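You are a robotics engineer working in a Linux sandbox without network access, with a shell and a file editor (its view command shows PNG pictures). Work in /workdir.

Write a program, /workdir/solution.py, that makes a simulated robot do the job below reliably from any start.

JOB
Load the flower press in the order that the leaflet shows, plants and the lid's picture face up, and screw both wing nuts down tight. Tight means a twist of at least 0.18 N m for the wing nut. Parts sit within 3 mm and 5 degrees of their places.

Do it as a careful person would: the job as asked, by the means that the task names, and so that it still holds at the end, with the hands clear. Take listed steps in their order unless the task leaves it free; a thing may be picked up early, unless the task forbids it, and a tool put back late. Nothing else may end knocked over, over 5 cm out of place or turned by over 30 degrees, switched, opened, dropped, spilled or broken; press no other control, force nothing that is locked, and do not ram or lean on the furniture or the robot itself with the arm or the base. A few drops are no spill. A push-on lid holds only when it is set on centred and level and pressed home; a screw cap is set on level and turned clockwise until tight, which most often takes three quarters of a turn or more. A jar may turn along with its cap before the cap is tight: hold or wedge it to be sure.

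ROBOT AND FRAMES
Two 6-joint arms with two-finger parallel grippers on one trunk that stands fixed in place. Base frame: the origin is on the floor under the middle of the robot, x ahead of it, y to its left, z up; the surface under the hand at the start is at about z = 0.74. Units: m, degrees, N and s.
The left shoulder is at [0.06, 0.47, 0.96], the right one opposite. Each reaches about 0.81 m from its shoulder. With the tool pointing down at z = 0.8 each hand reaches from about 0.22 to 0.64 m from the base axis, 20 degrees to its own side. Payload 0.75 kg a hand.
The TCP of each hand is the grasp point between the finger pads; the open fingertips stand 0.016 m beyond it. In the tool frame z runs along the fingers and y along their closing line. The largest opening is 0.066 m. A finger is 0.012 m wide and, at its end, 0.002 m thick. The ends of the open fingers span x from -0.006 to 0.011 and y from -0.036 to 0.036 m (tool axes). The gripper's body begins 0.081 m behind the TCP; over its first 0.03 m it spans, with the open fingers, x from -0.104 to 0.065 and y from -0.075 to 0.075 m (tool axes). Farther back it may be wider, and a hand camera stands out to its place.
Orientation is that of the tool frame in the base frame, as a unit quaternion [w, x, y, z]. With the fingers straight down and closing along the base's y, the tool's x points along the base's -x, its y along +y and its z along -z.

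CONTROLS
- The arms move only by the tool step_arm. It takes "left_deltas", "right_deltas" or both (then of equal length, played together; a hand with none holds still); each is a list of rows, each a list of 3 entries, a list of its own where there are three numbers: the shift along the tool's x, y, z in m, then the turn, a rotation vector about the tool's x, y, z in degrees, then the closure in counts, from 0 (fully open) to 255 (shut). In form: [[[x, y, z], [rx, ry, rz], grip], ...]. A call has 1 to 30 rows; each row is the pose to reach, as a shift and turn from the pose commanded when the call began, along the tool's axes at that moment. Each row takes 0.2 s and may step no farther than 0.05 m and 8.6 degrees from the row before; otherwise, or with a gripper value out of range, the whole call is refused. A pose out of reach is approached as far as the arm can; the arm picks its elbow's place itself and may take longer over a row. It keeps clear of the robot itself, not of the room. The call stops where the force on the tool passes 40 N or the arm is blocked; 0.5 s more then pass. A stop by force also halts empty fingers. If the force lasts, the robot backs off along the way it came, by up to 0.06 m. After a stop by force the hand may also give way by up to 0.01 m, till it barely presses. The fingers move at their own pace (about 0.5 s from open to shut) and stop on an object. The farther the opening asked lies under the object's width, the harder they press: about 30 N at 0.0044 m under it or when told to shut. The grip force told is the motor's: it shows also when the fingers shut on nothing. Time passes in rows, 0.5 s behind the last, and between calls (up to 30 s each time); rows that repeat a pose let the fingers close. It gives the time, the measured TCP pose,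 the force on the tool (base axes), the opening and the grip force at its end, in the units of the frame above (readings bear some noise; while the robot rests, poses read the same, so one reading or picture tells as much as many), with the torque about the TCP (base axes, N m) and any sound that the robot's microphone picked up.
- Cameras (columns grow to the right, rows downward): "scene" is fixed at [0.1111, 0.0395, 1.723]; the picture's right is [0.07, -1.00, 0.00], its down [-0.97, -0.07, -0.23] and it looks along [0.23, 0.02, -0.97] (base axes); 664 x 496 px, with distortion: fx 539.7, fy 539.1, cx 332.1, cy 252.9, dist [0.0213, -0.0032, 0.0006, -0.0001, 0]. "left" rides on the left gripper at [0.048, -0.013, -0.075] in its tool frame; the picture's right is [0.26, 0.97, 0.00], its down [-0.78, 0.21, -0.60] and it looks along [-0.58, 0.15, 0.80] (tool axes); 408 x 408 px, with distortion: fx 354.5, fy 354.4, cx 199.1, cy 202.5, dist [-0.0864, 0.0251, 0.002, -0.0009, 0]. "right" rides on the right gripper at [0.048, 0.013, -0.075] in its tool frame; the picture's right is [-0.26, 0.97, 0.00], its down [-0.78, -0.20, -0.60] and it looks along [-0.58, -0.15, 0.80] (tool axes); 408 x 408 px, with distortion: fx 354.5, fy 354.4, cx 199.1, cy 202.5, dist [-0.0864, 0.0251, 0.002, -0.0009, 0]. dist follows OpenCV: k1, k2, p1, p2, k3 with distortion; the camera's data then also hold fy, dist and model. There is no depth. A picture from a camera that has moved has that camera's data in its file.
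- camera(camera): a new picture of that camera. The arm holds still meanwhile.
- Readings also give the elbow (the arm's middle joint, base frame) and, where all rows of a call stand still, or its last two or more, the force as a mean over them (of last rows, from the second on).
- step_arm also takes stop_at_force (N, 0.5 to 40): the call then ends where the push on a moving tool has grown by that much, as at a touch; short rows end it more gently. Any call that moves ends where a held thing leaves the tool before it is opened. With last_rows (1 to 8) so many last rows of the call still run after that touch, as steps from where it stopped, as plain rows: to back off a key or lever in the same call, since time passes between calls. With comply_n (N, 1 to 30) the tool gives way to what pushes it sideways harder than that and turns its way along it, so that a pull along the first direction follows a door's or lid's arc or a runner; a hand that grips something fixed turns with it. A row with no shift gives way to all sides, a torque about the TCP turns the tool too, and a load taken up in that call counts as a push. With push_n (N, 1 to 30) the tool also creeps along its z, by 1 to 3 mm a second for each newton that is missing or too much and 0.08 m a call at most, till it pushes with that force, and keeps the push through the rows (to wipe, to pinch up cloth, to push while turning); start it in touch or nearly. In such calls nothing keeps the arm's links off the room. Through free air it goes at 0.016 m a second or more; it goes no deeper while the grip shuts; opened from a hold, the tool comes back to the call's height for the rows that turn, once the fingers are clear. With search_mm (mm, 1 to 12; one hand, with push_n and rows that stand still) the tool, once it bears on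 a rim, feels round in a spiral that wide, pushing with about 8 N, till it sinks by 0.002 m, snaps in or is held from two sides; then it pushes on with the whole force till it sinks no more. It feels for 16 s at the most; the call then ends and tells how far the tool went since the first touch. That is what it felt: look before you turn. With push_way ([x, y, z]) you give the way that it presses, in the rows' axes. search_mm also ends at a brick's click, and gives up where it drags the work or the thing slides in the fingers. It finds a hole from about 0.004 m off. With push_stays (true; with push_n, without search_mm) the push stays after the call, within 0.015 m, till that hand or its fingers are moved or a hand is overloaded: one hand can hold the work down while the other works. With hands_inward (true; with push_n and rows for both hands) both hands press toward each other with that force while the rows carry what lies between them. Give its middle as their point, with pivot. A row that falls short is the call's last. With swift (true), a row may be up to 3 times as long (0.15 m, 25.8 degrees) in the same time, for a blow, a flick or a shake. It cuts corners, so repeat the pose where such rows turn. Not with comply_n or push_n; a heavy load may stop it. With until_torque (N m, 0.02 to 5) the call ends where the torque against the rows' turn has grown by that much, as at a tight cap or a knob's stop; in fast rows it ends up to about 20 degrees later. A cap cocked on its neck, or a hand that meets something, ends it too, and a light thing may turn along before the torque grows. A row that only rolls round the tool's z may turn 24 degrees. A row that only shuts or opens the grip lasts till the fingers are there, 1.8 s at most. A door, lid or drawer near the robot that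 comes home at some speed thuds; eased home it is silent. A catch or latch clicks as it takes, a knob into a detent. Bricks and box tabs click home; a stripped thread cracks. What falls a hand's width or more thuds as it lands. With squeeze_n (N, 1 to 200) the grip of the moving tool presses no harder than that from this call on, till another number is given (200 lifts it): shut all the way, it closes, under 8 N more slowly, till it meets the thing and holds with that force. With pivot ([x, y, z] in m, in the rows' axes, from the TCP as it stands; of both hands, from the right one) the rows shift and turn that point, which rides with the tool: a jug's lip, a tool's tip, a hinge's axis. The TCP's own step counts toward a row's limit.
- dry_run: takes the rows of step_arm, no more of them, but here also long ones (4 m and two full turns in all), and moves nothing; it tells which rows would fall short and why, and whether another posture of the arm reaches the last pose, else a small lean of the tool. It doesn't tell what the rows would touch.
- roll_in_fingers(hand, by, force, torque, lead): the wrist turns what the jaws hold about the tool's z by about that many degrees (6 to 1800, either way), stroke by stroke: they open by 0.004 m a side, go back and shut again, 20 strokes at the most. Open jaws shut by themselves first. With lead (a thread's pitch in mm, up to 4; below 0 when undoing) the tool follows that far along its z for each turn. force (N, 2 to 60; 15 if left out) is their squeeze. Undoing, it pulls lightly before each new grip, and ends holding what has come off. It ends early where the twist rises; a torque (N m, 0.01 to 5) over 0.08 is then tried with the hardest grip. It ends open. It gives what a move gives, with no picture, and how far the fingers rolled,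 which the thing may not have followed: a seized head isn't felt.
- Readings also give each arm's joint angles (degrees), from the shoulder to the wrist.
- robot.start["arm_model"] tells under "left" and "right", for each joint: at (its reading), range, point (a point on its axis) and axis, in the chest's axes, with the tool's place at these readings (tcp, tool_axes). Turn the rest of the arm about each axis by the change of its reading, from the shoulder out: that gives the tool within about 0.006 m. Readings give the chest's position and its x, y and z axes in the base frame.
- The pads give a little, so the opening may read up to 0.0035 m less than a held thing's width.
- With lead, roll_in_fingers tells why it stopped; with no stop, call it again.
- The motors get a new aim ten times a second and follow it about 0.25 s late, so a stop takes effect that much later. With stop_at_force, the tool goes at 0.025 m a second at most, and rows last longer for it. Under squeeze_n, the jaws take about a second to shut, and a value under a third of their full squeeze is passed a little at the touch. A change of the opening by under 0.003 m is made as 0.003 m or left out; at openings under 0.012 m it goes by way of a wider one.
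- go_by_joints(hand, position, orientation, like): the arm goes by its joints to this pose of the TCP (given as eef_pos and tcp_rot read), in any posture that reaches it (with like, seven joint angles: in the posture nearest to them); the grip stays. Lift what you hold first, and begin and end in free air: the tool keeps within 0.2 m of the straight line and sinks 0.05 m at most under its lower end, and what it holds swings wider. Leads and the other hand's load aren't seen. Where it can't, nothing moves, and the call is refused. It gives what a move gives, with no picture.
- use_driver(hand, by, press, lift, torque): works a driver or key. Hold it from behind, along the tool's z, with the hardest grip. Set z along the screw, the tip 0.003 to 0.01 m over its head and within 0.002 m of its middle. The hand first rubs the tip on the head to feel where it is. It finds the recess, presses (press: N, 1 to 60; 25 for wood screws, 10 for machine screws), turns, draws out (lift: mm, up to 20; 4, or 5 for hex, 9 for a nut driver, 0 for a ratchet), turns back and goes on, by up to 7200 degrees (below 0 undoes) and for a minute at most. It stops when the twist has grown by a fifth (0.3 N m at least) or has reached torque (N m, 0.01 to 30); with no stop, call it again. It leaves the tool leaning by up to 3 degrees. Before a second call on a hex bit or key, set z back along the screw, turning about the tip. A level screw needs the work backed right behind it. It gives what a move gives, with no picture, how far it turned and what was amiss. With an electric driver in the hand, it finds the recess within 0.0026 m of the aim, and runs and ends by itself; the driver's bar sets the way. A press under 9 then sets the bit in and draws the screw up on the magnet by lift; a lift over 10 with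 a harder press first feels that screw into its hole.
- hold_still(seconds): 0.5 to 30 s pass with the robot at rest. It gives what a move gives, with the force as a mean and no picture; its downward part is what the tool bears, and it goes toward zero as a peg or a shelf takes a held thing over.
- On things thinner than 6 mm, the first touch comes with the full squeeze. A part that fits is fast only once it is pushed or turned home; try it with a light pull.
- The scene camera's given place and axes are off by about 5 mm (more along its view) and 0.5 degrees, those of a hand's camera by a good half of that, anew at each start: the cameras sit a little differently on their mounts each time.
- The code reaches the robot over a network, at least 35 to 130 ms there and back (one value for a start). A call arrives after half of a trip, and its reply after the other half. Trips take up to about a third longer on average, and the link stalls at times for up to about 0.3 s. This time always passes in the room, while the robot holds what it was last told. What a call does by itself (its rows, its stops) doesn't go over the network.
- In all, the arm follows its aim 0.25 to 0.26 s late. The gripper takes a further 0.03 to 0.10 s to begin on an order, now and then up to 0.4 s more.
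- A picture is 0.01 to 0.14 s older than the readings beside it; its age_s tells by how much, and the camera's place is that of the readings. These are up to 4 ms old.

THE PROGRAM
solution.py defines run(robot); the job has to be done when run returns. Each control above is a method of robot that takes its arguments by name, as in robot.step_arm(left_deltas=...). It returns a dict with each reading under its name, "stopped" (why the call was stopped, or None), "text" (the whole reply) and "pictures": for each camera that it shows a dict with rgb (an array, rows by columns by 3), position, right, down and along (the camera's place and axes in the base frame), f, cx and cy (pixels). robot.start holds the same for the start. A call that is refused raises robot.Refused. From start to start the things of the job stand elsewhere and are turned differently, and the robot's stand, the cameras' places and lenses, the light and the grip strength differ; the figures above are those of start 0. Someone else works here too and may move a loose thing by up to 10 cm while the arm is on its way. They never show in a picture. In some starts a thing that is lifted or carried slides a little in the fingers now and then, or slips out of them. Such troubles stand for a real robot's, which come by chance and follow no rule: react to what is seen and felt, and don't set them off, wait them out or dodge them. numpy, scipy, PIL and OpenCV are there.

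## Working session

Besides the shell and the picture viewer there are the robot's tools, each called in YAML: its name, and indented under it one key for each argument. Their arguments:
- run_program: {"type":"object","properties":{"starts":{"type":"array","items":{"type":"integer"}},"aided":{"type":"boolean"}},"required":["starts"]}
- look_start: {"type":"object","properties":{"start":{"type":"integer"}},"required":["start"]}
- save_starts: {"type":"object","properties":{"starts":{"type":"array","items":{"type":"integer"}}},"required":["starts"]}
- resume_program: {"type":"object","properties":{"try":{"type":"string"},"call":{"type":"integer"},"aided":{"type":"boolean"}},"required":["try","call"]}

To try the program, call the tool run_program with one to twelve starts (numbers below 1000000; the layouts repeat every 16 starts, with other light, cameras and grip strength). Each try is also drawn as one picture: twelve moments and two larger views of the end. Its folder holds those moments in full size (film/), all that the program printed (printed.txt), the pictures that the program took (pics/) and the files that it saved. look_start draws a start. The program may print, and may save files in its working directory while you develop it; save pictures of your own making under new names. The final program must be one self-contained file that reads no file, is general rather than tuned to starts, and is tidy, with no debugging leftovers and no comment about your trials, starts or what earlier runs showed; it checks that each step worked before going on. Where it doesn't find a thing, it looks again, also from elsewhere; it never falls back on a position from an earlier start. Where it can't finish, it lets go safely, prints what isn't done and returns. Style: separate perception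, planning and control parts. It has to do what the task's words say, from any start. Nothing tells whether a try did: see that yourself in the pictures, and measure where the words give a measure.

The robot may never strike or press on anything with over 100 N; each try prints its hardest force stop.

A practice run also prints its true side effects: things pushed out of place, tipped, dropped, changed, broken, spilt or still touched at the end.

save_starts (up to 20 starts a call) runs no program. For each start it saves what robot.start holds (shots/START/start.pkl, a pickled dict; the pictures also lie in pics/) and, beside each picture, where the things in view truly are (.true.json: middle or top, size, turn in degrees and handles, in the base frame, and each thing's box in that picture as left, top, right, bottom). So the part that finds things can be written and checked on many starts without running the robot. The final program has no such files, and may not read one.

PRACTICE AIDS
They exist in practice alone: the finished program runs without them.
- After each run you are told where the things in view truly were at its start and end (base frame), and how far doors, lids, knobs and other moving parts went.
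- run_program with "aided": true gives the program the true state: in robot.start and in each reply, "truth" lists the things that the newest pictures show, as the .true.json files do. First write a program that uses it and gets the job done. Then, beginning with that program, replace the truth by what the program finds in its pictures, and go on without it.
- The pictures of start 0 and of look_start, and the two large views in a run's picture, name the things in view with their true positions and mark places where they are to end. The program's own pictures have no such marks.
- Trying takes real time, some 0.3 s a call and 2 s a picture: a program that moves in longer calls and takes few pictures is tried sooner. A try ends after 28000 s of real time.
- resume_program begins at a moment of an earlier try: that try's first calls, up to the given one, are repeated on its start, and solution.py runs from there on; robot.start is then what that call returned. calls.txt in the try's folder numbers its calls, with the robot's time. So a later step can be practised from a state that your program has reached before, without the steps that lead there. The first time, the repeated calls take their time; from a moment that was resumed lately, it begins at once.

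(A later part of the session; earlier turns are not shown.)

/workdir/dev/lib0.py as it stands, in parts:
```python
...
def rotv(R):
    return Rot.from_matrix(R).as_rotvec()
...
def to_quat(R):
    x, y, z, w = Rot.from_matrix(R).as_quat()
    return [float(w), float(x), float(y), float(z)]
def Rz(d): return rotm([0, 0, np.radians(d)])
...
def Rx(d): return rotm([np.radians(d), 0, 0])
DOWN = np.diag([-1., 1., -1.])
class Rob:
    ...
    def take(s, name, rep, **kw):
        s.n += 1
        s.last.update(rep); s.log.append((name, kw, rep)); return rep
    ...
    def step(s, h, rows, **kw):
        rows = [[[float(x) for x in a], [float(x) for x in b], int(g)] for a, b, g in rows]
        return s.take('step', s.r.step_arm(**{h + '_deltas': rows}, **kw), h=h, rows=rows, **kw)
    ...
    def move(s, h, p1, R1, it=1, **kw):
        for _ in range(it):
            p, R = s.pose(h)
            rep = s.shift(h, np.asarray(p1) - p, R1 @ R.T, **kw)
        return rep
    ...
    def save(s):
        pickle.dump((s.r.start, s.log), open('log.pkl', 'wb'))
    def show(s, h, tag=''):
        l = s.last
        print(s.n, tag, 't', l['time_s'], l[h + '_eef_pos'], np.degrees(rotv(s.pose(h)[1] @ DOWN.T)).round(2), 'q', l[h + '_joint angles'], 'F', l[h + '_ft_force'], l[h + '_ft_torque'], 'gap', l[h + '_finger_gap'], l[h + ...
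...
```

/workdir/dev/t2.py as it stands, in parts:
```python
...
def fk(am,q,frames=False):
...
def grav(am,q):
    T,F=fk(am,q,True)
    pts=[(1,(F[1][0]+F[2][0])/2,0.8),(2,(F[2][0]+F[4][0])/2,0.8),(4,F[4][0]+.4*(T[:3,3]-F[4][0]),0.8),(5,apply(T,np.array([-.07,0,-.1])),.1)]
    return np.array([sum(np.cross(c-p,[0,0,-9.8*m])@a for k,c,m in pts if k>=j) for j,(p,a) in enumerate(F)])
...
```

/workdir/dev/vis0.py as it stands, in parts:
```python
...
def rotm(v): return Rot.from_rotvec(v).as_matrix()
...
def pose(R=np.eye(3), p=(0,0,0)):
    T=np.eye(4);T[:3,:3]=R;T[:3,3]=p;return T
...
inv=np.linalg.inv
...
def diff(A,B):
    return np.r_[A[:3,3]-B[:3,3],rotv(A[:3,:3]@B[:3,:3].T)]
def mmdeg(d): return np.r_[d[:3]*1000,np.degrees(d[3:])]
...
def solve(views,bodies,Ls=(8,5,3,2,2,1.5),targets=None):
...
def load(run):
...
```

```bash
cd /workdir/dev; cat > t3.py <<'EOF'
from t2 import *
for run in sys.argv[1:]:
    start,V=pickle.load(open('/tmp/fit_'+run+'.pkl','rb'))
    for h in('left','right'):
        am=start['arm_model'][h]
        W=[v for v in V[:21] if v.name==h]
        def pred(x,v):
            d=np.zeros(7);d[[0,1,3,4,5,6]]=x[:6]+np.r_[0,x[12:17]]*grav(am,v.q)
            c=np.array([.45,.1,.8])
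            R=rotm(np.radians(x[20:23]))
            return pose(R,c-R@c+x[17:20]/1000)@fk(am,v.q+d)@inv(fk(am,v.q))@v.read@pose(rotm(np.radians(x[9:12])),x[6:9]/1000)
        for sg in ([[2]*6,[2]*3,[.3]*3,[.5]*5,[10]*3,[2]*3],[[2]*6,[2]*3,[.3]*3,[.5]*5,[10]*3,[.01]*3],[[2]*6,[2]*3,[.3]*3,[.005]*5,[10]*3,[.01]*3]):
          def res(x):
            return np.r_[np.concatenate([mmdeg(diff(v.pose,pred(x,v)))/[.5,.5,.5,.1,.1,.1] for v in W]),x/np.concatenate(sg)]
          o=least_squares(res,np.zeros(23));x=o.x
          print(run,h,round(o.cost,1),x[:6].round(1),x[6:12].round(1),x[12:17].round(2),x[17:].round(1))
          E=[mmdeg(diff(v.pose@inv(v.read)@v.tcp,pred(x,v)@inv(v.read)@v.tcp)) for v in W]
          print('    rms',np.sqrt(np.mean(np.square(E),0)))
EOF
python3 t3.py 004_start3 004_start10 | cut -c1-190
```

```text
004_start3 left 31.1 [ 0.4  2.1 -0.7 -0.2 -3.   3.3] [-1.2  0.4 -3.5  0.1 -0.  -0.1] [-0.09  0.15  0.52  0.11 -0.  ] [-7.8  4.4 12.7 -0.4 -0.8  0.4]
    rms [0.435 0.265 0.637 0.062 0.105 0.071]
004_start3 left 35.8 [-0.   1.3 -0.9 -0.3 -2.8  3.3] [-1.1  0.6 -3.7  0.1 -0.  -0.1] [-0.1   0.14 -0.09  0.21 -0.  ] [-13.    2.6   3.8   0.   -0.    0. ]
    rms [0.385 0.268 0.732 0.091 0.122 0.079]
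004_start3 left 44.0 [-0.1  0.3 -0.1 -0.3 -2.6  3.2] [-1.   0.9 -4.3  0.1  0.  -0.1] [-0.  0. -0.  0. -0.] [-12.    1.2   1.4   0.   -0.    0. ]
    rms [0.395 0.295 0.836 0.115 0.141 0.056]
004_start3 right 24.5 [-1.6  0.7 -0.1  3.8  2.5 -1.2] [ 1.6 -0.3 -5.6 -0.4  0.1 -0. ] [-0.02 -0.14 -0.17 -0.06 -0.01] [ 3.3 -3.4  2.  -0.  -0.   0.6]
    rms [0.442 0.386 0.364 0.085 0.033 0.071]
004_start3 right 24.9 [-1.   0.7 -0.1  3.8  2.5 -1.2] [ 1.6 -0.3 -5.6 -0.4  0.1 -0. ] [-0.02 -0.14 -0.17 -0.05 -0.01] [ 9.5 -7.5  2.  -0.  -0.   0. ]
    rms [0.433 0.381 0.369 0.086 0.034 0.072]
004_start3 right 26.0 [-1.   0.4 -0.5  3.8  2.6 -1.2] [ 1.6 -0.2 -5.6 -0.4  0.1 -0. ] [-0. -0. -0.  0. -0.] [ 9.8 -7.1  0.9 -0.  -0.   0. ]
    rms [0.467 0.379 0.422 0.079 0.041 0.072]
004_start10 left 37.5 [ 0.6  1.2 -0.6 -2.1 -0.1 -0.9] [ 1.5  0.6 -0.6 -0.1 -0.  -0. ] [-0.05 -0.04 -0.25  0.26  0.  ] [-2.   0.3  2.3  0.3 -0.4 -0.2]
    rms [0.574 0.527 0.598 0.075 0.122 0.063]
004_start10 left 51.5 [ 0.6  1.3 -1.4 -2.6 -0.2 -0.9] [ 1.9  1.3 -1.1 -0.2  0.   0. ] [-0.08  0.22 -0.23  0.43  0.  ] [-3.5 -1.9  1.1  0.  -0.   0. ]
    rms [0.618 0.5   0.888 0.113 0.126 0.094]
004_start10 left 62.1 [ 0.5  0.3 -0.4 -2.6  0.  -1. ] [ 1.9  1.6 -1.7 -0.1  0.   0. ] [-0.  0. -0.  0.  0.] [-2.6 -3.5 -1.2  0.  -0.   0. ]
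    rms [0.749 0.452 0.976 0.126 0.148 0.095]
004_start10 right 95.7 [-0.1 -1.4  0.5 -0.2  1.9 -0.6] [ 1.  -1.  -0.2 -0.4  0.2  0.1] [-0.03 -0.26  0.56  0.21 -0.  ] [ -2.   -2.8 -22.5  -1.3   1.6  -0. ]
    rms [0.433 0.487 1.221 0.117 0.223 0.06 ]
004_start10 right 110.8 [ 0.   0.7  0.5  0.2  1.8 -0.5] [ 1.4 -0.6 -0.6 -0.1  0.3  0.2] [-0.03 -0.28  1.06 -0.15 -0.  ] [ 4.3 -0.7  1.1  0.   0.   0. ]
    rms [0.363 0.574 1.369 0.124 0.237 0.062]
004_start10 right 118.6 [ 0.1  0.2 -0.5  0.2  1.8 -0.5] [ 1.3 -0.6 -0.9 -0.1  0.2  0.1] [-0. -0.  0. -0. -0.] [ 5.3 -0.6 -0.5  0.   0.   0. ]
    rms [0.389 0.462 1.424 0.133 0.259 0.068]
```

```bash
cd /workdir; cat > dev/kin0.py <<'EOF'
def pose(R=np.eye(3), p=(0,0,0)):
    T=np.eye(4);T[:3,:3]=R;T[:3,3]=p;return T
inv=np.linalg.inv
def diff(A,B):
    return np.r_[A[:3,3]-B[:3,3],rotv(A[:3,:3]@B[:3,:3].T)]
JI=[0,1,3,4,5,6]
class Kin:
    def __init__(s,am,chest):
        s.at=np.radians(np.array(am['at'])[JI]);s.ax=np.array(am['axis'])[JI];s.ax/=np.linalg.norm(s.ax,axis=1)[:,None]
        s.pt=np.array(am['point'])[JI]+chest
        u,_,vt=np.linalg.svd(np.array(am['tool_axes']).T);s.T0=pose(u@vt,np.array(am['tcp'])+chest)
    def fk(s,q,jac=False):
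        T=np.eye(4);F=[]
        for a,p,d in zip(s.ax,s.pt,q-s.at):
            F.append((T[:3,:3]@p+T[:3,3],T[:3,:3]@a));R=rotm(a*d);T=T@pose(R,p-R@p)
        T=T@s.T0
        return (T,np.array([np.r_[np.cross(a,T[:3,3]-p),a] for p,a in F]).T) if jac else T
    def ik(s,T,q):
        q=q.copy()
        for _ in range(30):
            A,J=s.fk(q,True);d=np.linalg.solve(J.T@J+1e-6*np.eye(6),J.T@diff(T,A));q+=d*min(1,.3/(abs(d).max()+1e-12))
            if abs(d).max()<1e-6: break
        return q
EOF
cat > dev/e3.py <<'EOF'
def run(robot):
    b = Rob(robot)
    try:
        main(b)
    finally:
        b.save()
def main(b):
    h='left'
    K=Kin(b.r.start['arm_model'][h],np.array(b.r.start['chest position']))
    b.move('right', [0.25, -0.38, 1.0], DOWN)
    out=[]
    def read():
        p,R=b.pose(h);return pose(R,p)
    def qread():
        return K.ik(read(),np.radians(np.array(b.last[h+'_joint angles'])[JI]))
    st={}
    def send(qs,tag,**kw):
        rows=[]
        for q in qs:
            D=inv(st['cmd'])@K.fk(q);rows.append((D[:3,3],np.degrees(rotv(D[:3,:3])),0))
        b.step(h,rows,**kw);st['cmd']=K.fk(qs[-1])
        out.append((tag,qs[-1],qread(),np.array(b.last[h+'_joint angles'])[JI],b.last['time_s'],b.last[h+'_ft_force']))
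    for k,(p,R) in enumerate([([0.455,0.13,0.85],Rx(-20)@Rz(90)@DOWN),([0.55,0.08,0.85],Rx(-35)@Rz(90)@DOWN)]):
        T=pose(R,p)
        rep=b.take('j',b.r.go_by_joints(hand=h,position=p,orientation=to_quat(R)));b.show(h,'gbj')
        st['cmd']=T;q0=K.ik(T,qread())
        send([q0],'z')
        seq=list(np.arange(0,1.5,.05))+list(np.arange(1.5,-1.5,-.05))+list(np.arange(-1.5,0.5,.05))
        for a in seq: send([q0+np.radians(a)],f'ramp{k}')
        for i in range(4): send([q0+np.radians(a)]*10,f'hold{k}')
        for a in [1.5,0,-1.5,0,1.0,0,-1.0,0,2,1.,-2,-1.,0]:
            send([q0+np.radians(a)],f'step{k}');send([q0+np.radians(a)],f'step{k}')
    pickle.dump(out,open('out.pkl','wb'))
    for r in (0.59,0.6,0.605,0.61):
        p=np.array([0.06+r*.8,.47-r*.6,0.78]);T=pose(Rz(90)@DOWN,p);D=inv(st['cmd'])@T
        print(r,b.r.dry_run(left_deltas=[[list(D[:3,3]),list(np.degrees(rotv(D[:3,:3]))),0]])['text'])
EOF
cat dev/lib0.py dev/kin0.py dev/e3.py > solution.py
```

```text
(no output)
```

run_program:
  starts: [3]

```text
start 3: the program crashed; ended at 130 s after 158 calls; force stops 0; side effects: none; picture: runs/005_start3/film.png
truly, at the start (base frame, m): flower press base middle [0.455, 0.105, 0.769], turned -90.0 degrees; corrugated card middle [0.28, 0.22, 0.757], turned -89.0 degrees; pansy blotter middle [0.28, -0.01, 0.756], turned -91.0 degrees; corrugated card middle [0.368, 0.22, 0.757], turned -91.0 degrees; fern blotter middle [0.368, -0.01, 0.756], turned -89.0 degrees; corrugated card middle [0.54, 0.22, 0.757], turned -89.0 degrees; flower press lid middle [0.54, -0.01, 0.761], turned -91.0 degrees; wing nut middle [0.36, 0.347, 0.747], turned 72.0 degrees; wing nut middle [0.452, -0.123, 0.753], turned 6.0 degrees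; flower press board middle [0.405, 0.105, 0.747], turned -90.0 degrees; flower press leaflet middle [0.69, 0.105, 0.873], turned -90.0 degrees
truly, at the end (base frame, m): flower press base middle [0.455, 0.105, 0.769], turned -90.0 degrees; corrugated card middle [0.28, 0.22, 0.757], turned -89.0 degrees; pansy blotter middle [0.28, -0.01, 0.756], turned -91.0 degrees; corrugated card middle [0.368, 0.22, 0.757], turned -91.0 degrees; fern blotter middle [0.368, -0.01, 0.756], turned -89.0 degrees; corrugated card middle [0.54, 0.22, 0.757], turned -89.0 degrees; flower press lid middle [0.54, -0.01, 0.761], turned -91.0 degrees; wing nut middle [0.36, 0.347, 0.747], turned 72.0 degrees; wing nut middle [0.452, -0.123, 0.753], turned 6.0 degrees; flower press board middle [0.405, 0.105, 0.747], turned -90.0 degrees; flower press leaflet middle [0.69, 0.105, 0.873], turned -90.0 degrees
2 gbj t 4.2 [0.4519, 0.1302, 0.8452] [-14.91  15.42  88.33] q [34.8, 33.7, 0.0, 84.8, 20.4, 52.4, 112.7] F [0.0, -0.4, 0.6] [0.02, -0.02, -0.04] gap 0.066 0.1 None
Traceback (most recent call last):
  File "solution.py", line 84, in run
    main(b)
    ~~~~^^^
  File "solution.py", line 112, in main
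    send([q0+np.radians(a)],f'step{k}');send([q0+np.radians(a)],f'step{k}')
    ~~~~^^^^^^^^^^^^^^^^^^^^^^^^^^^^^^^
  File "solution.py", line 101, in send
    b.step(h,rows,**kw);st['cmd']=K.fk(qs[-1])
    ~~~~~~^^^^^^^^^^^^^
  File "solution.py", line 29, in step
    return s.take('step', s.r.step_arm(**{h + '_deltas': rows}, **kw), h=h, rows=rows, **kw)
                          ~~~~~~~~~~~~^^^^^^^^^^^^^^^^^^^^^^^^^^^^^^^
Refused: row 1 steps farther than a row can; nothing moved
```

```bash
cd /workdir; python3 -c "import matplotlib" ; python3 -c "
import pickle,numpy as np,glob
np.set_printoptions(precision=2,suppress=True,linewidth=200,floatmode='fixed',sign=' ')
out=pickle.load(open(sorted(glob.glob('runs/*_start3'))[-1]+'/out.pkl','rb'))
for i,(tag,qc,q,qj,t,F) in enumerate(out):
    if tag=='z': q0=qc
    if tag=='ramp0' and (i%2 and not 60<i<80) : continue
    if tag=='ramp1' and i%6: continue
    print(tag,'%5.2f'%np.degrees(qc-q0)[0],np.degrees(q-q0),np.degrees(qc-q))
"
```

```text
Traceback (most recent call last):
  File "<string>", line 1, in <module>
    import matplotlib
ModuleNotFoundError: No module named 'matplotlib'
Traceback (most recent call last):
  File "<string>", line 4, in <module>
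    out=pickle.load(open(sorted(glob.glob('runs/*_start3'))[-1]+'/out.pkl','rb'))
                    ~~~~^^^^^^^^^^^^^^^^^^^^^^^^^^^^^^^^^^^^^^^^^^^^^^^^^^^^^^^^
FileNotFoundError: [Errno 2] No such file or directory: 'runs/005_start3/out.pkl'
```

```bash
cd /workdir; sed -i "s/for a in \[1.5,0,-1.5,0,1.0,0,-1.0,0,2,1.,-2,-1.,0\]:/for a in [1.5,0,-1.5,0,1.0,0,-1.0,0,2,1.,0,-2,-1.,0]:/" dev/e3.py; cat dev/lib0.py dev/kin0.py dev/e3.py > solution.py
```

```text
(no output)
```

run_program:
  starts: [3]
  aided: true

```text
start 3: the program ran to its end; ended at 269 s after 333 calls; force stops 0; side effects: none; picture: runs/006_start3/film.png
truly, at the start (base frame, m): flower press base middle [0.455, 0.105, 0.769], turned -90.0 degrees; corrugated card middle [0.28, 0.22, 0.757], turned -89.0 degrees; pansy blotter middle [0.28, -0.01, 0.756], turned -91.0 degrees; corrugated card middle [0.368, 0.22, 0.757], turned -91.0 degrees; fern blotter middle [0.368, -0.01, 0.756], turned -89.0 degrees; corrugated card middle [0.54, 0.22, 0.757], turned -89.0 degrees; flower press lid middle [0.54, -0.01, 0.761], turned -91.0 degrees; wing nut middle [0.36, 0.347, 0.747], turned 72.0 degrees; wing nut middle [0.452, -0.123, 0.753], turned 6.0 degrees; flower press board middle [0.405, 0.105, 0.747], turned -90.0 degrees; flower press leaflet middle [0.69, 0.105, 0.873], turned -90.0 degrees
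truly, at the end (base frame, m): flower press base middle [0.455, 0.105, 0.769], turned -90.0 degrees; corrugated card middle [0.28, 0.22, 0.757], turned -89.0 degrees; pansy blotter middle [0.28, -0.01, 0.756], turned -91.0 degrees; corrugated card middle [0.368, 0.22, 0.757], turned -91.0 degrees; fern blotter middle [0.368, -0.01, 0.756], turned -89.0 degrees; corrugated card middle [0.54, 0.22, 0.757], turned -89.0 degrees; flower press lid middle [0.54, -0.01, 0.761], turned -91.0 degrees; wing nut middle [0.36, 0.347, 0.747], turned 72.0 degrees; wing nut middle [0.452, -0.123, 0.753], turned 6.0 degrees; flower press leaflet middle [0.69, 0.105, 0.873], turned -90.0 degrees; flower press board middle [0.405, 0.105, 0.747], turned -90.0 degrees; caddy leaflet middle [0.889, -0.12, 0.873], turned -90.0 degrees; giraffe leaflet middle [0.889, 0.33, 0.873], turned -90.0 degrees
2 gbj t 4.2 [0.4521, 0.1305, 0.8449] [-14.92  15.68  88.24] q [34.7, 33.7, 0.0, 84.8, 20.7, 52.5, 112.4] F [-0.1, -0.3, 0.5] [0.02, -0.02, -0.04] gap 0.066 0.1 None
166 gbj t 137.0 [0.5438, 0.0826, 0.8371] [-25.53  27.46  87.55] q [29.5, 52.7, 0.0, 55.1, 34.8, 60.0, 105.4] F [-3.4, 2.3, 1.6] [-0.01, -0.04, 0.05] gap 0.066 0.0 None
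0.59 every row is in reach
0.6 every row is in reach
0.605 every row is in reach
0.61 left hand would fall short: row 1 (row 1: joint 2 at its end (1 is at the shoulder); short by 0.008 m and 4.0 degrees; no clear posture reaches the last pose from here; it does with the tool turned by [-11.0, -11.0, 0.0] degrees about the base axes)
```

```bash
cd /workdir; python3 -c "
import pickle,numpy as np,glob
np.set_printoptions(precision=2,suppress=True,linewidth=200,floatmode='fixed',sign=' ')
out=pickle.load(open(sorted(glob.glob('runs/*_start3'))[-1]+'/out.pkl','rb'))
for i,(tag,qc,q,qj,t,F) in enumerate(out):
    if tag=='z': q0=qc
    if tag=='ramp0' and (i%3 and not 64<i<84) : continue
    if tag=='ramp1' and i%8 or tag=='step1' and i%2: continue
    print(tag,'%5.2f'%np.degrees(qc-q0)[0],np.degrees(q-q0),np.degrees(qc-q))
"
```

```text
z  0.00 [ 0.15  0.44  0.25 -0.08  0.03 -0.55] [-0.15 -0.44 -0.25  0.08 -0.03  0.55]
ramp0  0.10 [ 0.10  0.62  0.39  0.02 -0.02 -0.56] [ 0.00 -0.52 -0.29  0.08  0.12  0.66]
ramp0  0.25 [ 0.17  0.63  0.53 -0.09 -0.05  0.05] [ 0.08 -0.38 -0.28  0.34  0.30  0.20]
ramp0  0.40 [ 0.14  0.97  0.60  0.13  0.57 -0.07] [ 0.26 -0.57 -0.20  0.27 -0.17  0.47]
ramp0  0.55 [ 0.36  0.98  0.79  0.14  0.47  0.75] [ 0.19 -0.43 -0.24  0.41  0.08 -0.20]
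ramp0  0.70 [ 0.41  1.26  0.78  0.25  0.72  0.66] [ 0.29 -0.56 -0.08  0.45 -0.02  0.04]
ramp0  0.85 [ 0.64  1.29  0.98  0.39  0.81  0.95] [ 0.21 -0.44 -0.13  0.46  0.04 -0.10]
ramp0  1.00 [ 0.77  1.53  0.95  0.44  1.19  1.08] [ 0.23 -0.53  0.05  0.56 -0.19 -0.08]
ramp0  1.15 [ 0.84  1.47  1.43  0.76  0.93  1.04] [ 0.31 -0.32 -0.28  0.39  0.22  0.11]
ramp0  1.30 [ 1.02  1.66  1.76  0.89  1.00  1.07] [ 0.28 -0.36 -0.46  0.41  0.30  0.23]
ramp0  1.45 [ 1.24  1.84  1.97  1.24  1.21  1.39] [ 0.21 -0.39 -0.52  0.21  0.24  0.06]
ramp0  1.40 [ 1.21  1.92  1.90  1.28  1.46  1.38] [ 0.19 -0.52 -0.50  0.12 -0.06  0.02]
ramp0  1.25 [ 1.24  1.89  2.00  1.34  1.04  1.22] [ 0.01 -0.64 -0.75 -0.09  0.21  0.03]
ramp0  1.10 [ 1.25  1.94  1.76  0.88  1.13  1.29] [-0.15 -0.84 -0.66  0.22 -0.03 -0.19]
ramp0  0.95 [ 1.13  2.02  1.42  0.94  1.50  0.99] [-0.18 -1.07 -0.47  0.01 -0.55 -0.04]
ramp0  0.80 [ 1.04  1.90  1.41  0.83  0.92  0.72] [-0.24 -1.10 -0.61 -0.03 -0.12  0.08]
ramp0  0.65 [ 0.92  1.96  1.28  0.71  0.59  0.79] [-0.27 -1.31 -0.63 -0.06  0.06 -0.14]
ramp0  0.50 [ 0.70  1.95  1.26  0.85  0.52  0.24] [-0.20 -1.45 -0.76 -0.35 -0.02  0.26]
ramp0  0.35 [ 0.53  1.89  1.18  0.21  0.40  0.35] [-0.18 -1.54 -0.83  0.14 -0.05 -0.00]
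ramp0  0.20 [ 0.45  1.91  0.90  0.15  0.70  0.23] [-0.25 -1.71 -0.70  0.05 -0.50 -0.03]
ramp0  0.05 [ 0.17  1.84  0.81 -0.07  0.13  0.01] [-0.12 -1.79 -0.76  0.12 -0.08  0.04]
ramp0 -0.10 [ 0.09  1.80  0.63 -0.01  0.13  0.01] [-0.19 -1.90 -0.73 -0.09 -0.23 -0.11]
ramp0 -0.20 [-0.05  1.62  0.61  0.03 -0.33 -0.36] [-0.15 -1.82 -0.81 -0.23  0.13  0.16]
ramp0 -0.25 [-0.07  1.60  0.53 -0.06 -0.11 -0.29] [-0.18 -1.85 -0.78 -0.19 -0.14  0.04]
ramp0 -0.30 [-0.09  1.58  0.56 -0.04 -0.10 -0.48] [-0.21 -1.88 -0.86 -0.26 -0.20  0.18]
ramp0 -0.35 [-0.15  1.53  0.36 -0.09 -0.45 -0.52] [-0.20 -1.88 -0.71 -0.26  0.10  0.17]
ramp0 -0.40 [-0.17  1.47  0.32 -0.26 -0.43 -0.27] [-0.23 -1.87 -0.72 -0.14  0.03 -0.13]
ramp0 -0.45 [-0.21  1.49  0.31 -0.68 -0.40 -0.39] [-0.24 -1.94 -0.76  0.23 -0.05 -0.06]
ramp0 -0.50 [-0.18  1.48  0.13 -0.88 -0.26 -0.29] [-0.32 -1.98 -0.63  0.38 -0.24 -0.21]
ramp0 -0.55 [-0.23  1.49  0.06 -0.70 -0.23 -0.42] [-0.32 -2.04 -0.61  0.15 -0.32 -0.13]
ramp0 -0.60 [-0.25  1.48  0.05 -0.64 -0.34 -0.41] [-0.35 -2.08 -0.65  0.04 -0.26 -0.19]
ramp0 -0.65 [-0.25  1.27  0.13 -0.73 -0.71 -0.40] [-0.40 -1.92 -0.78  0.08  0.06 -0.25]
ramp0 -0.70 [-0.26  1.27  0.07 -0.74 -0.66 -0.39] [-0.44 -1.97 -0.77  0.04 -0.04 -0.31]
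ramp0 -0.75 [-0.33  1.23 -0.03 -0.98 -0.70 -0.30] [-0.42 -1.98 -0.72  0.23 -0.05 -0.45]
ramp0 -0.80 [-0.40  1.05  0.09 -0.89 -1.06 -0.64] [-0.40 -1.85 -0.89  0.09  0.26 -0.16]
ramp0 -0.85 [-0.48  1.06  0.02 -1.00 -0.77 -0.61] [-0.37 -1.91 -0.87  0.15 -0.08 -0.24]
ramp0 -0.90 [-0.60  1.04 -0.12 -0.91 -0.79 -0.75] [-0.30 -1.94 -0.78  0.01 -0.11 -0.15]
ramp0 -0.95 [-0.61  0.95 -0.15 -0.99 -1.18 -0.77] [-0.34 -1.90 -0.80  0.04  0.23 -0.18]
ramp0 -1.00 [-0.62  0.94 -0.17 -1.05 -1.04 -0.72] [-0.38 -1.94 -0.83  0.05  0.04 -0.28]
ramp0 -1.05 [-0.64  0.90 -0.18 -1.12 -1.36 -0.98] [-0.41 -1.95 -0.87  0.07  0.31 -0.07]
ramp0 -1.10 [-0.75  0.89 -0.23 -1.12 -1.27 -1.07] [-0.35 -1.99 -0.87  0.02  0.17 -0.03]
ramp0 -1.15 [-0.82  0.77 -0.10 -1.06 -1.39 -1.03] [-0.33 -1.92 -1.05 -0.09  0.24 -0.12]
ramp0 -1.30 [-1.05  0.77 -0.66 -1.16 -1.00 -1.40] [-0.25 -2.07 -0.64 -0.14 -0.30  0.10]
ramp0 -1.45 [-1.28  0.54 -0.66 -1.43 -1.40 -1.50] [-0.17 -1.99 -0.79 -0.02 -0.05  0.05]
ramp0 -1.40 [-1.29  0.39 -0.70 -1.55 -1.37 -1.41] [-0.11 -1.79 -0.70  0.15 -0.03  0.01]
ramp0 -1.25 [-1.29  0.43 -0.84 -1.61 -1.17 -1.42] [ 0.04 -1.68 -0.41  0.36 -0.08  0.17]
ramp0 -1.10 [-1.29  0.38 -0.63 -1.20 -1.24 -1.36] [ 0.19 -1.48 -0.47  0.10  0.14  0.26]
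ramp0 -0.95 [-1.16  0.33 -0.53 -1.00 -1.14 -1.33] [ 0.21 -1.28 -0.42  0.05  0.19  0.38]
ramp0 -0.80 [-0.99  0.25 -0.27 -1.00 -0.92 -0.65] [ 0.19 -1.05 -0.53  0.20  0.12 -0.15]
ramp0 -0.65 [-0.81  0.26 -0.21 -0.92 -0.87 -0.68] [ 0.16 -0.91 -0.44  0.27  0.22  0.03]
ramp0 -0.50 [-0.66  0.30 -0.15 -0.57 -0.54 -0.61] [ 0.16 -0.80 -0.35  0.07  0.04  0.11]
ramp0 -0.35 [-0.57  0.28  0.22 -0.59 -0.22 -0.19] [ 0.22 -0.63 -0.57  0.24 -0.13 -0.16]
ramp0 -0.20 [-0.41  0.38  0.04 -0.57 -0.28 -0.20] [ 0.21 -0.58 -0.24  0.37  0.08 -0.00]
ramp0 -0.05 [-0.26  0.44  0.25 -0.54  0.02  0.03] [ 0.21 -0.49 -0.30  0.49 -0.07 -0.08]
ramp0  0.10 [-0.20  0.58  0.39  0.05 -0.13 -0.06] [ 0.30 -0.48 -0.29  0.05  0.23  0.16]
ramp0  0.25 [-0.09  0.76  0.54  0.14  0.39  0.03] [ 0.34 -0.51 -0.29  0.11 -0.14  0.22]
ramp0  0.40 [ 0.13  0.84  0.66  0.25  0.28  0.15] [ 0.27 -0.44 -0.26  0.15  0.12  0.25]
hold0  0.45 [ 0.17  0.96  0.61  0.24  0.56  0.23] [ 0.28 -0.51 -0.16  0.21 -0.11  0.22]
hold0  0.45 [ 0.15  0.97  0.75  0.39  0.47  0.17] [ 0.30 -0.52 -0.30  0.06 -0.02  0.28]
hold0  0.45 [ 0.17  0.96  0.84  0.41  0.38  0.15] [ 0.28 -0.51 -0.39  0.04  0.07  0.30]
hold0  0.45 [ 0.21  1.03  0.74  0.34  0.50  0.25] [ 0.24 -0.58 -0.29  0.11 -0.05  0.20]
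step0  1.50 [ 1.17  1.82  1.75  1.57  1.39  0.79] [ 0.33 -0.32 -0.25 -0.07  0.11  0.71]
step0  1.50 [ 1.21  1.79  1.92  1.61  1.25  0.76] [ 0.29 -0.29 -0.42 -0.11  0.25  0.74]
step0  0.00 [ 0.04  1.93  0.56  0.11  0.71  0.23] [-0.04 -1.93 -0.56 -0.11 -0.71 -0.23]
step0  0.00 [-0.03  1.90  0.56  0.20  0.29  0.04] [ 0.03 -1.90 -0.56 -0.20 -0.29 -0.04]
step0 -1.50 [-1.54  0.49 -0.68 -1.40 -0.83 -1.19] [ 0.04 -1.99 -0.82 -0.10 -0.67 -0.31]
step0 -1.50 [-1.63  0.49 -0.75 -1.29 -0.94 -1.35] [ 0.13 -1.99 -0.75 -0.21 -0.56 -0.15]
step0  0.00 [-0.29  0.33  0.25 -0.31 -0.01 -0.20] [ 0.29 -0.33 -0.25  0.31  0.01  0.20]
step0  0.00 [-0.34  0.39  0.17 -0.09  0.20 -0.33] [ 0.34 -0.39 -0.17  0.09 -0.20  0.33]
step0  1.00 [ 0.62  1.08  1.59  0.87  0.71  0.34] [ 0.38 -0.08 -0.59  0.13  0.29  0.66]
step0  1.00 [ 0.61  1.18  1.46  0.89  0.97  0.53] [ 0.39 -0.18 -0.46  0.11  0.03  0.47]
step0  0.00 [ 0.12  1.17  1.39  0.06 -0.11  0.02] [-0.12 -1.17 -1.39 -0.06  0.11 -0.02]
step0  0.00 [ 0.01  1.14  1.43  0.14 -0.21 -0.06] [-0.01 -1.14 -1.43 -0.14  0.21  0.06]
step0 -1.00 [-0.93  0.80  0.35 -0.86 -0.83 -0.98] [-0.07 -1.80 -1.35 -0.14 -0.17 -0.02]
step0 -1.00 [-0.98  0.78  0.29 -0.78 -0.81 -1.32] [-0.02 -1.78 -1.29 -0.22 -0.19  0.32]
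step0  0.00 [-0.37  0.75  0.44 -0.23 -0.13 -0.27] [ 0.37 -0.75 -0.44  0.23  0.13  0.27]
step0  0.00 [-0.26  0.75  0.49 -0.28 -0.10 -0.14] [ 0.26 -0.75 -0.49  0.28  0.10  0.14]
step0  2.00 [ 2.03  2.21  2.44  1.76  1.72  1.84] [-0.03 -0.21 -0.44  0.24  0.28  0.16]
step0  2.00 [ 2.04  2.32  2.45  1.83  1.87  1.81] [-0.04 -0.32 -0.45  0.17  0.13  0.19]
step0  1.00 [ 1.23  2.38  2.40  1.30  1.15  0.87] [-0.23 -1.38 -1.40 -0.30 -0.15  0.13]
step0  1.00 [ 1.19  2.35  2.41  1.33  1.05  0.87] [-0.19 -1.35 -1.41 -0.33 -0.05  0.13]
step0  0.00 [ 0.11  1.81  1.28  0.28  0.15 -0.15] [-0.11 -1.81 -1.28 -0.28 -0.15  0.15]
step0  0.00 [ 0.06  1.79  1.25  0.35  0.12 -0.31] [-0.06 -1.79 -1.25 -0.35 -0.12  0.31]
step0 -2.00 [-1.87 -0.25 -0.60 -1.96 -1.93 -1.87] [-0.13 -1.75 -1.40 -0.04 -0.07 -0.13]
step0 -2.00 [-1.90 -0.36 -0.53 -1.98 -2.14 -1.91] [-0.10 -1.64 -1.47 -0.02  0.14 -0.09]
step0 -1.00 [-1.21 -0.38 -0.58 -1.37 -1.19 -1.15] [ 0.21 -0.62 -0.42  0.37  0.19  0.15]
step0 -1.00 [-1.17 -0.39 -0.53 -1.37 -1.25 -1.13] [ 0.17 -0.61 -0.47  0.37  0.25  0.13]
step0  0.00 [-0.20  0.24  0.44 -0.31 -0.37 -0.35] [ 0.20 -0.24 -0.44  0.31  0.37  0.35]
step0  0.00 [-0.20  0.33  0.40 -0.19 -0.25 -0.49] [ 0.20 -0.33 -0.40  0.19  0.25  0.49]
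z  0.00 [ 0.19  0.45  1.21 -0.38 -0.12  0.37] [-0.19 -0.45 -1.21  0.38  0.12 -0.37]
ramp1  0.20 [ 0.17  0.82  0.84 -0.29  0.26  0.17] [ 0.03 -0.62 -0.64  0.49 -0.06  0.03]
ramp1  0.60 [ 0.21  1.00  1.34  0.49  0.19  0.26] [ 0.39 -0.40 -0.74  0.11  0.41  0.34]
ramp1  1.00 [ 0.61  1.46  1.76  0.70  1.00  0.65] [ 0.39 -0.46 -0.76  0.30  0.00  0.35]
ramp1  1.40 [ 0.93  1.89  2.22  1.33  1.42  0.98] [ 0.47 -0.49 -0.82  0.07 -0.02  0.42]
ramp1  1.20 [ 1.12  2.08  2.16  1.05  1.52  1.04] [ 0.08 -0.88 -0.96  0.15 -0.32  0.16]
ramp1  0.80 [ 1.02  2.15  1.33  0.62  1.04  0.86] [-0.22 -1.35 -0.53  0.18 -0.24 -0.06]
ramp1  0.40 [ 0.58  2.02  1.15  0.12  0.86  0.59] [-0.18 -1.62 -0.75  0.28 -0.46 -0.19]
ramp1  0.00 [ 0.19  1.94  0.93 -0.28  0.30  0.21] [-0.19 -1.94 -0.93  0.28 -0.30 -0.21]
ramp1 -0.40 [-0.23  1.48  0.42 -0.54 -0.08 -0.11] [-0.17 -1.88 -0.82  0.14 -0.32 -0.29]
ramp1 -0.80 [-0.50  1.36 -0.22 -0.90 -0.70 -0.54] [-0.30 -2.16 -0.58  0.10 -0.10 -0.26]
ramp1 -1.20 [-0.97  0.65  0.23 -0.92 -1.77 -1.42] [-0.23 -1.85 -1.43 -0.28  0.57  0.22]
ramp1 -1.40 [-1.33  0.41 -0.21 -1.48 -1.65 -1.58] [-0.07 -1.81 -1.19  0.08  0.25  0.18]
ramp1 -1.00 [-1.37  0.28  0.05 -1.11 -1.28 -1.36] [ 0.37 -1.28 -1.05  0.11  0.28  0.36]
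ramp1 -0.60 [-0.96  0.27  0.49 -0.59 -1.01 -1.14] [ 0.36 -0.87 -1.09 -0.01  0.41  0.54]
ramp1 -0.20 [-0.49  0.30  0.53 -0.29 -0.42 -0.47] [ 0.29 -0.50 -0.73  0.09  0.22  0.27]
ramp1  0.20 [-0.15  0.61  0.85 -0.01 -0.13  0.01] [ 0.35 -0.41 -0.65  0.21  0.33  0.19]
hold1  0.45 [ 0.15  0.99  0.94  0.37  0.52  0.03] [ 0.30 -0.54 -0.49  0.08 -0.07  0.42]
hold1  0.45 [ 0.17  0.95  1.11  0.38  0.38  0.06] [ 0.28 -0.50 -0.66  0.07  0.07  0.39]
hold1  0.45 [ 0.19  1.03  1.03  0.35  0.48  0.04] [ 0.26 -0.58 -0.58  0.10 -0.03  0.41]
hold1  0.45 [ 0.20  1.03  1.14  0.38  0.39 -0.02] [ 0.25 -0.58 -0.69  0.07  0.06  0.47]
step1  1.50 [ 1.27  1.74  2.08  1.18  1.41  1.13] [ 0.23 -0.24 -0.58  0.32  0.09  0.37]
step1  0.00 [ 0.00  1.83  1.49  0.22  0.07  0.03] [-0.00 -1.83 -1.49 -0.22 -0.07 -0.03]
step1 -1.50 [-1.69  0.27  0.01 -1.43 -1.38 -1.57] [ 0.19 -1.77 -1.51 -0.07 -0.12  0.07]
step1  0.00 [-0.32  0.09  0.69 -0.42 -0.14 -0.65] [ 0.32 -0.09 -0.69  0.42  0.14  0.65]
step1  1.00 [ 0.65  1.13  1.40  0.53  1.06  0.89] [ 0.35 -0.13 -0.40  0.47 -0.06  0.11]
step1  0.00 [-0.05  1.30  0.97  0.08  0.64  0.08] [ 0.05 -1.30 -0.97 -0.08 -0.64 -0.08]
step1 -1.00 [-1.15  1.24 -0.25 -0.95 -0.28 -1.01] [ 0.15 -2.24 -0.75 -0.05 -0.72  0.01]
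step1  0.00 [-0.58  1.05  0.11 -0.25  0.41 -0.66] [ 0.58 -1.05 -0.11  0.25 -0.41  0.66]
step1  2.00 [ 1.71  1.85  3.20  1.74  1.61  1.19] [ 0.29  0.15 -1.20  0.26  0.39  0.81]
step1  1.00 [ 1.05  2.01  1.91  0.67  1.58  1.16] [-0.05 -1.01 -0.91  0.33 -0.58 -0.16]
step1  0.00 [-0.16  2.10  1.38  0.28  0.33 -0.30] [ 0.16 -2.10 -1.38 -0.28 -0.33  0.30]
step1 -2.00 [-2.05 -0.44  0.23 -2.10 -2.20 -1.91] [ 0.05 -1.56 -2.23  0.10  0.20 -0.09]
step1 -1.00 [-1.35 -0.46  0.36 -1.13 -1.68 -1.86] [ 0.35 -0.54 -1.36  0.13  0.68  0.86]
step1  0.00 [-0.29  0.17  0.75 -0.22 -0.35 -0.64] [ 0.29 -0.17 -0.75  0.22  0.35  0.64]
```

```bash
cd /workdir/dev; cat > t4.py <<'EOF'
from vis0 import *
start,log,V=load('004_start3')
E=np.array([inv(v.tcp)@v.read for v in V if v.name=='left'])
M=E[0]
D=np.array([mmdeg(diff(e,M)) for e in E])
print(D.std(0), abs(D-D.mean(0)).max(0))
start,log=pickle.load(open('/workdir/runs/006_start3/log.pkl','rb'))
P=np.array([r['left_eef_pos'] for n,k,r in log]);Q=np.array([r['left_joint angles'] for n,k,r in log])
for i in range(60,90): print(Q[i],P[i]*1000,log[i][2]['left_ft_force'])
d=P[4:-1]-(P[3:-2]+P[5:])/2
print(d[:120].std(0)*1000/1.22)
EOF
python3 t4.py
```

```text
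[0.303 0.264 0.185 0.049 0.054 0.052] [1.684 1.232 0.477 0.132 0.146 0.14 ]
[ 34.7  35.1   0.   85.5  21.3  52.6 113. ] [445.4 133.  829.4] [1.7, -1.0, -0.2]
[ 34.7  35.1   0.   85.5  21.3  52.6 113. ] [445.4 133.1 829.5] [-0.2, 0.1, -1.4]
[ 34.7  35.1   0.   85.4  20.8  52.4 113. ] [446.6 134.1 829.2] [1.3, -1.2, -1.5]
[ 34.7  35.1   0.   85.4  20.8  52.4 113. ] [446.7 134.  829.4] [-0.8, -1.5, -0.9]
[ 34.7  35.1   0.   85.3  20.8  52.5 113. ] [447.3 133.9 830.2] [-0.2, 0.0, -1.0]
[ 34.6  35.1   0.   85.3  20.9  52.4 113. ] [447.9 133.8 830.5] [0.3, 0.0, -0.7]
[ 34.6  34.9   0.   85.3  20.9  51.9 112.7] [450.1 132.9 832.2] [2.4, -2.2, -1.3]
[ 34.5  34.9   0.   85.3  20.9  52.  112.7] [450.6 133.8 832.4] [0.1, -1.0, -1.4]
[ 34.5  34.9   0.   85.2  20.8  52.2 112.7] [450.6 134.1 832.9] [-1.0, 0.6, -1.3]
[ 34.4  34.9   0.   85.2  20.8  52.2 112.7] [450.5 134.3 832.9] [-0.8, -0.2, -2.1]
[ 34.4  34.8   0.   85.   20.7  51.8 112.6] [453.1 133.6 834.5] [1.6, -1.4, -1.3]
[ 34.3  34.8   0.   85.   20.7  51.8 112.7] [453.6 134.  835. ] [0.7, -1.2, -2.2]
[ 34.3  34.7   0.   85.   20.2  51.9 112.6] [454.2 135.3 834.5] [0.0, -0.8, -1.5]
[ 34.3  34.7   0.   84.8  20.1  52.  112.6] [454.7 135.2 835.3] [0.6, 0.6, -1.7]
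[ 34.3  34.7   0.   84.8  20.2  51.9 112.6] [455.1 134.9 835.8] [0.0, 0.5, -1.4]
[ 34.3  34.7   0.   84.8  20.2  51.9 112.6] [455.5 134.7 836. ] [0.0, -1.0, -1.6]
[ 34.3  34.5   0.   84.8  20.1  51.7 112.6] [456.8 134.4 837.6] [0.3, -0.6, -0.7]
[ 34.3  34.5   0.   84.7  20.   51.7 112.6] [457.  134.4 837.8] [1.5, -0.3, -1.6]
[ 34.2  34.5   0.   84.7  20.   51.6 112.5] [458.3 135.  838.5] [1.5, -1.5, -0.5]
[ 34.1  34.3   0.   84.7  20.   51.3 112.3] [459.5 135.  839.8] [1.5, -0.4, -1.4]
[ 34.   34.3   0.   84.7  20.   51.5 112.3] [459.5 136.  839.8] [1.1, 1.3, -1.9]
[ 33.9  34.3   0.   84.5  20.   51.6 112.3] [460.9 136.1 840.8] [-0.1, -0.1, -1.2]
[ 33.9  34.2   0.   84.5  19.9  51.1 112.3] [462.6 135.7 841.9] [1.0, 0.1, -1.3]
[ 33.9  34.2   0.   84.5  19.9  51.2 112.3] [462.4 136.  842. ] [0.6, -0.5, -1.9]
[ 33.8  34.2   0.   84.5  19.9  51.  112. ] [463.7 135.8 842.5] [1.0, -0.6, -1.0]
[ 33.8  34.1   0.   84.5  19.9  51.  111.9] [464.3 136.5 842.8] [1.3, -0.8, -1.6]
[ 33.7  34.1   0.   84.5  19.9  51.1 111.9] [464.6 137.  843.3] [1.3, -0.9, -1.8]
[ 33.5  34.1   0.   84.2  19.9  51.4 111.9] [465.6 137.5 844.9] [-0.5, 0.3, -2.0]
[ 33.5  34.    0.   84.2  19.9  51.  111.6] [467.  137.  845.7] [2.0, -1.0, -1.4]
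[ 33.4  34.    0.   84.1  19.9  51.3 111.6] [467.5 137.6 846. ] [-0.5, -0.2, -0.5]
[0.461 0.275 0.291]
```

save_starts:
  starts: [20,21,22,23,24,25,26,27,28,29,30,31,32,33,34,35,36,37,38,39]

```text
shots/20: start.pkl, pics/000_scene.true.json, pics/000_right.true.json, pics/000_left.true.json
shots/21: start.pkl, pics/000_scene.true.json, pics/000_right.true.json, pics/000_left.true.json
shots/22: start.pkl, pics/000_scene.true.json, pics/000_right.true.json, pics/000_left.true.json
shots/23: start.pkl, pics/000_scene.true.json, pics/000_right.true.json, pics/000_left.true.json
shots/24: start.pkl, pics/000_scene.true.json, pics/000_right.true.json, pics/000_left.true.json
shots/25: start.pkl, pics/000_scene.true.json, pics/000_right.true.json, pics/000_left.true.json
shots/26: start.pkl, pics/000_scene.true.json, pics/000_right.true.json, pics/000_left.true.json
shots/27: start.pkl, pics/000_scene.true.json, pics/000_right.true.json, pics/000_left.true.json
shots/28: start.pkl, pics/000_scene.true.json, pics/000_right.true.json, pics/000_left.true.json
shots/29: start.pkl, pics/000_scene.true.json, pics/000_right.true.json, pics/000_left.true.json
shots/30: start.pkl, pics/000_scene.true.json, pics/000_right.true.json, pics/000_left.true.json
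shots/31: start.pkl, pics/000_scene.true.json, pics/000_right.true.json, pics/000_left.true.json
shots/32: start.pkl, pics/000_scene.true.json, pics/000_right.true.json, pics/000_left.true.json
shots/33: start.pkl, pics/000_scene.true.json, pics/000_right.true.json, pics/000_left.true.json
shots/34: start.pkl, pics/000_scene.true.json, pics/000_right.true.json, pics/000_left.true.json
shots/35: start.pkl, pics/000_scene.true.json, pics/000_right.true.json, pics/000_left.true.json
shots/36: start.pkl, pics/000_scene.true.json, pics/000_right.true.json, pics/000_left.true.json
shots/37: start.pkl, pics/000_scene.true.json, pics/000_right.true.json, pics/000_left.true.json
shots/38: start.pkl, pics/000_scene.true.json, pics/000_right.true.json, pics/000_left.true.json
shots/39: start.pkl, pics/000_scene.true.json, pics/000_right.true.json, pics/000_left.true.json
```

save_starts:
  starts: [40,41,42,43,44,45,46,47,48,49,50,51,52,53,54,55,56,57,58,59]

```text
shots/40: start.pkl, pics/000_scene.true.json, pics/000_right.true.json, pics/000_left.true.json
shots/41: start.pkl, pics/000_scene.true.json, pics/000_right.true.json, pics/000_left.true.json
shots/42: start.pkl, pics/000_scene.true.json, pics/000_right.true.json, pics/000_left.true.json
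shots/43: start.pkl, pics/000_scene.true.json, pics/000_right.true.json, pics/000_left.true.json
shots/44: start.pkl, pics/000_scene.true.json, pics/000_right.true.json, pics/000_left.true.json
shots/45: start.pkl, pics/000_scene.true.json, pics/000_right.true.json, pics/000_left.true.json
shots/46: start.pkl, pics/000_scene.true.json, pics/000_right.true.json, pics/000_left.true.json
shots/47: start.pkl, pics/000_scene.true.json, pics/000_right.true.json, pics/000_left.true.json
shots/48: start.pkl, pics/000_scene.true.json, pics/000_right.true.json, pics/000_left.true.json
shots/49: start.pkl, pics/000_scene.true.json, pics/000_right.true.json, pics/000_left.true.json
shots/50: start.pkl, pics/000_scene.true.json, pics/000_right.true.json, pics/000_left.true.json
shots/51: start.pkl, pics/000_scene.true.json, pics/000_right.true.json, pics/000_left.true.json
shots/52: start.pkl, pics/000_scene.true.json, pics/000_right.true.json, pics/000_left.true.json
shots/53: start.pkl, pics/000_scene.true.json, pics/000_right.true.json, pics/000_left.true.json
shots/54: start.pkl, pics/000_scene.true.json, pics/000_right.true.json, pics/000_left.true.json
shots/55: start.pkl, pics/000_scene.true.json, pics/000_right.true.json, pics/000_left.true.json
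shots/56: start.pkl, pics/000_scene.true.json, pics/000_right.true.json, pics/000_left.true.json
shots/57: start.pkl, pics/000_scene.true.json, pics/000_right.true.json, pics/000_left.true.json
shots/58: start.pkl, pics/000_scene.true.json, pics/000_right.true.json, pics/000_left.true.json
shots/59: start.pkl, pics/000_scene.true.json, pics/000_right.true.json, pics/000_left.true.json
```

```bash
cd /workdir; python3 -c "
import pickle,cv2,numpy as np,json
ims=[]
for s in range(16,60):
    d=pickle.load(open(f'shots/{s}/start.pkl','rb'))
    p=d['pictures']['scene']
    b=[t for t in json.load(open(f'shots/{s}/pics/000_scene.true.json'))['things'] if t['name']=='flower press base']
    if p['position'][2]<1.6 or abs(p['position'][1])>.4: print(s,p['position'],p['along'],p['f'],b[0]['centre'] if b else None)
    im=cv2.resize(p['rgb'][:,:,::-1],None,fx=.36,fy=.36,interpolation=cv2.INTER_AREA)
    cv2.putText(im,str(s),(5,170),0,.6,(255,255,255),1)
    ims.append(im)
cv2.imwrite('view/a.png',np.vstack([np.hstack(ims[i:i+7]) for i in range(0,42,7)]))
print(set((d['pictures'][c]['f'],d['pictures'][c]['cx'],d['pictures'][c]['dist'][0]) for s in range(60) for d in [pickle.load(open(f'shots/{s}/start.pkl','rb'))] for c in ('left','right')))
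ims=[]
for c in ('left','right'):
    A=np.array([pickle.load(open(f'shots/{s}/start.pkl','rb'))['pictures'][c]['rgb'] for s in (4,)]).astype(float)
    ims.append(cv2.resize((255*(A.mean(0)[:,:,::-1]/255)**.45).astype(np.uint8),None,fx=2,fy=2,interpolation=cv2.INTER_CUBIC))
cv2.imwrite('view/b.png',np.hstack(ims))
"
```

```text
37 [0.0386 0.4079 2.0387] [ 0.2667 -0.2514 -0.9304] 672.0 [0.455, 0.155, 0.769]
40 [0.1692 0.7452 1.3904] [ 0.3283 -0.719  -0.6126] 672.0 [0.501, 0.112, 0.769]
42 [0.058  0.466  2.0134] [ 0.2272 -0.3251 -0.918 ] 672.0 [0.455, 0.105, 0.769]
{(354.5, 199.1, np.float64(-0.0864))}
```

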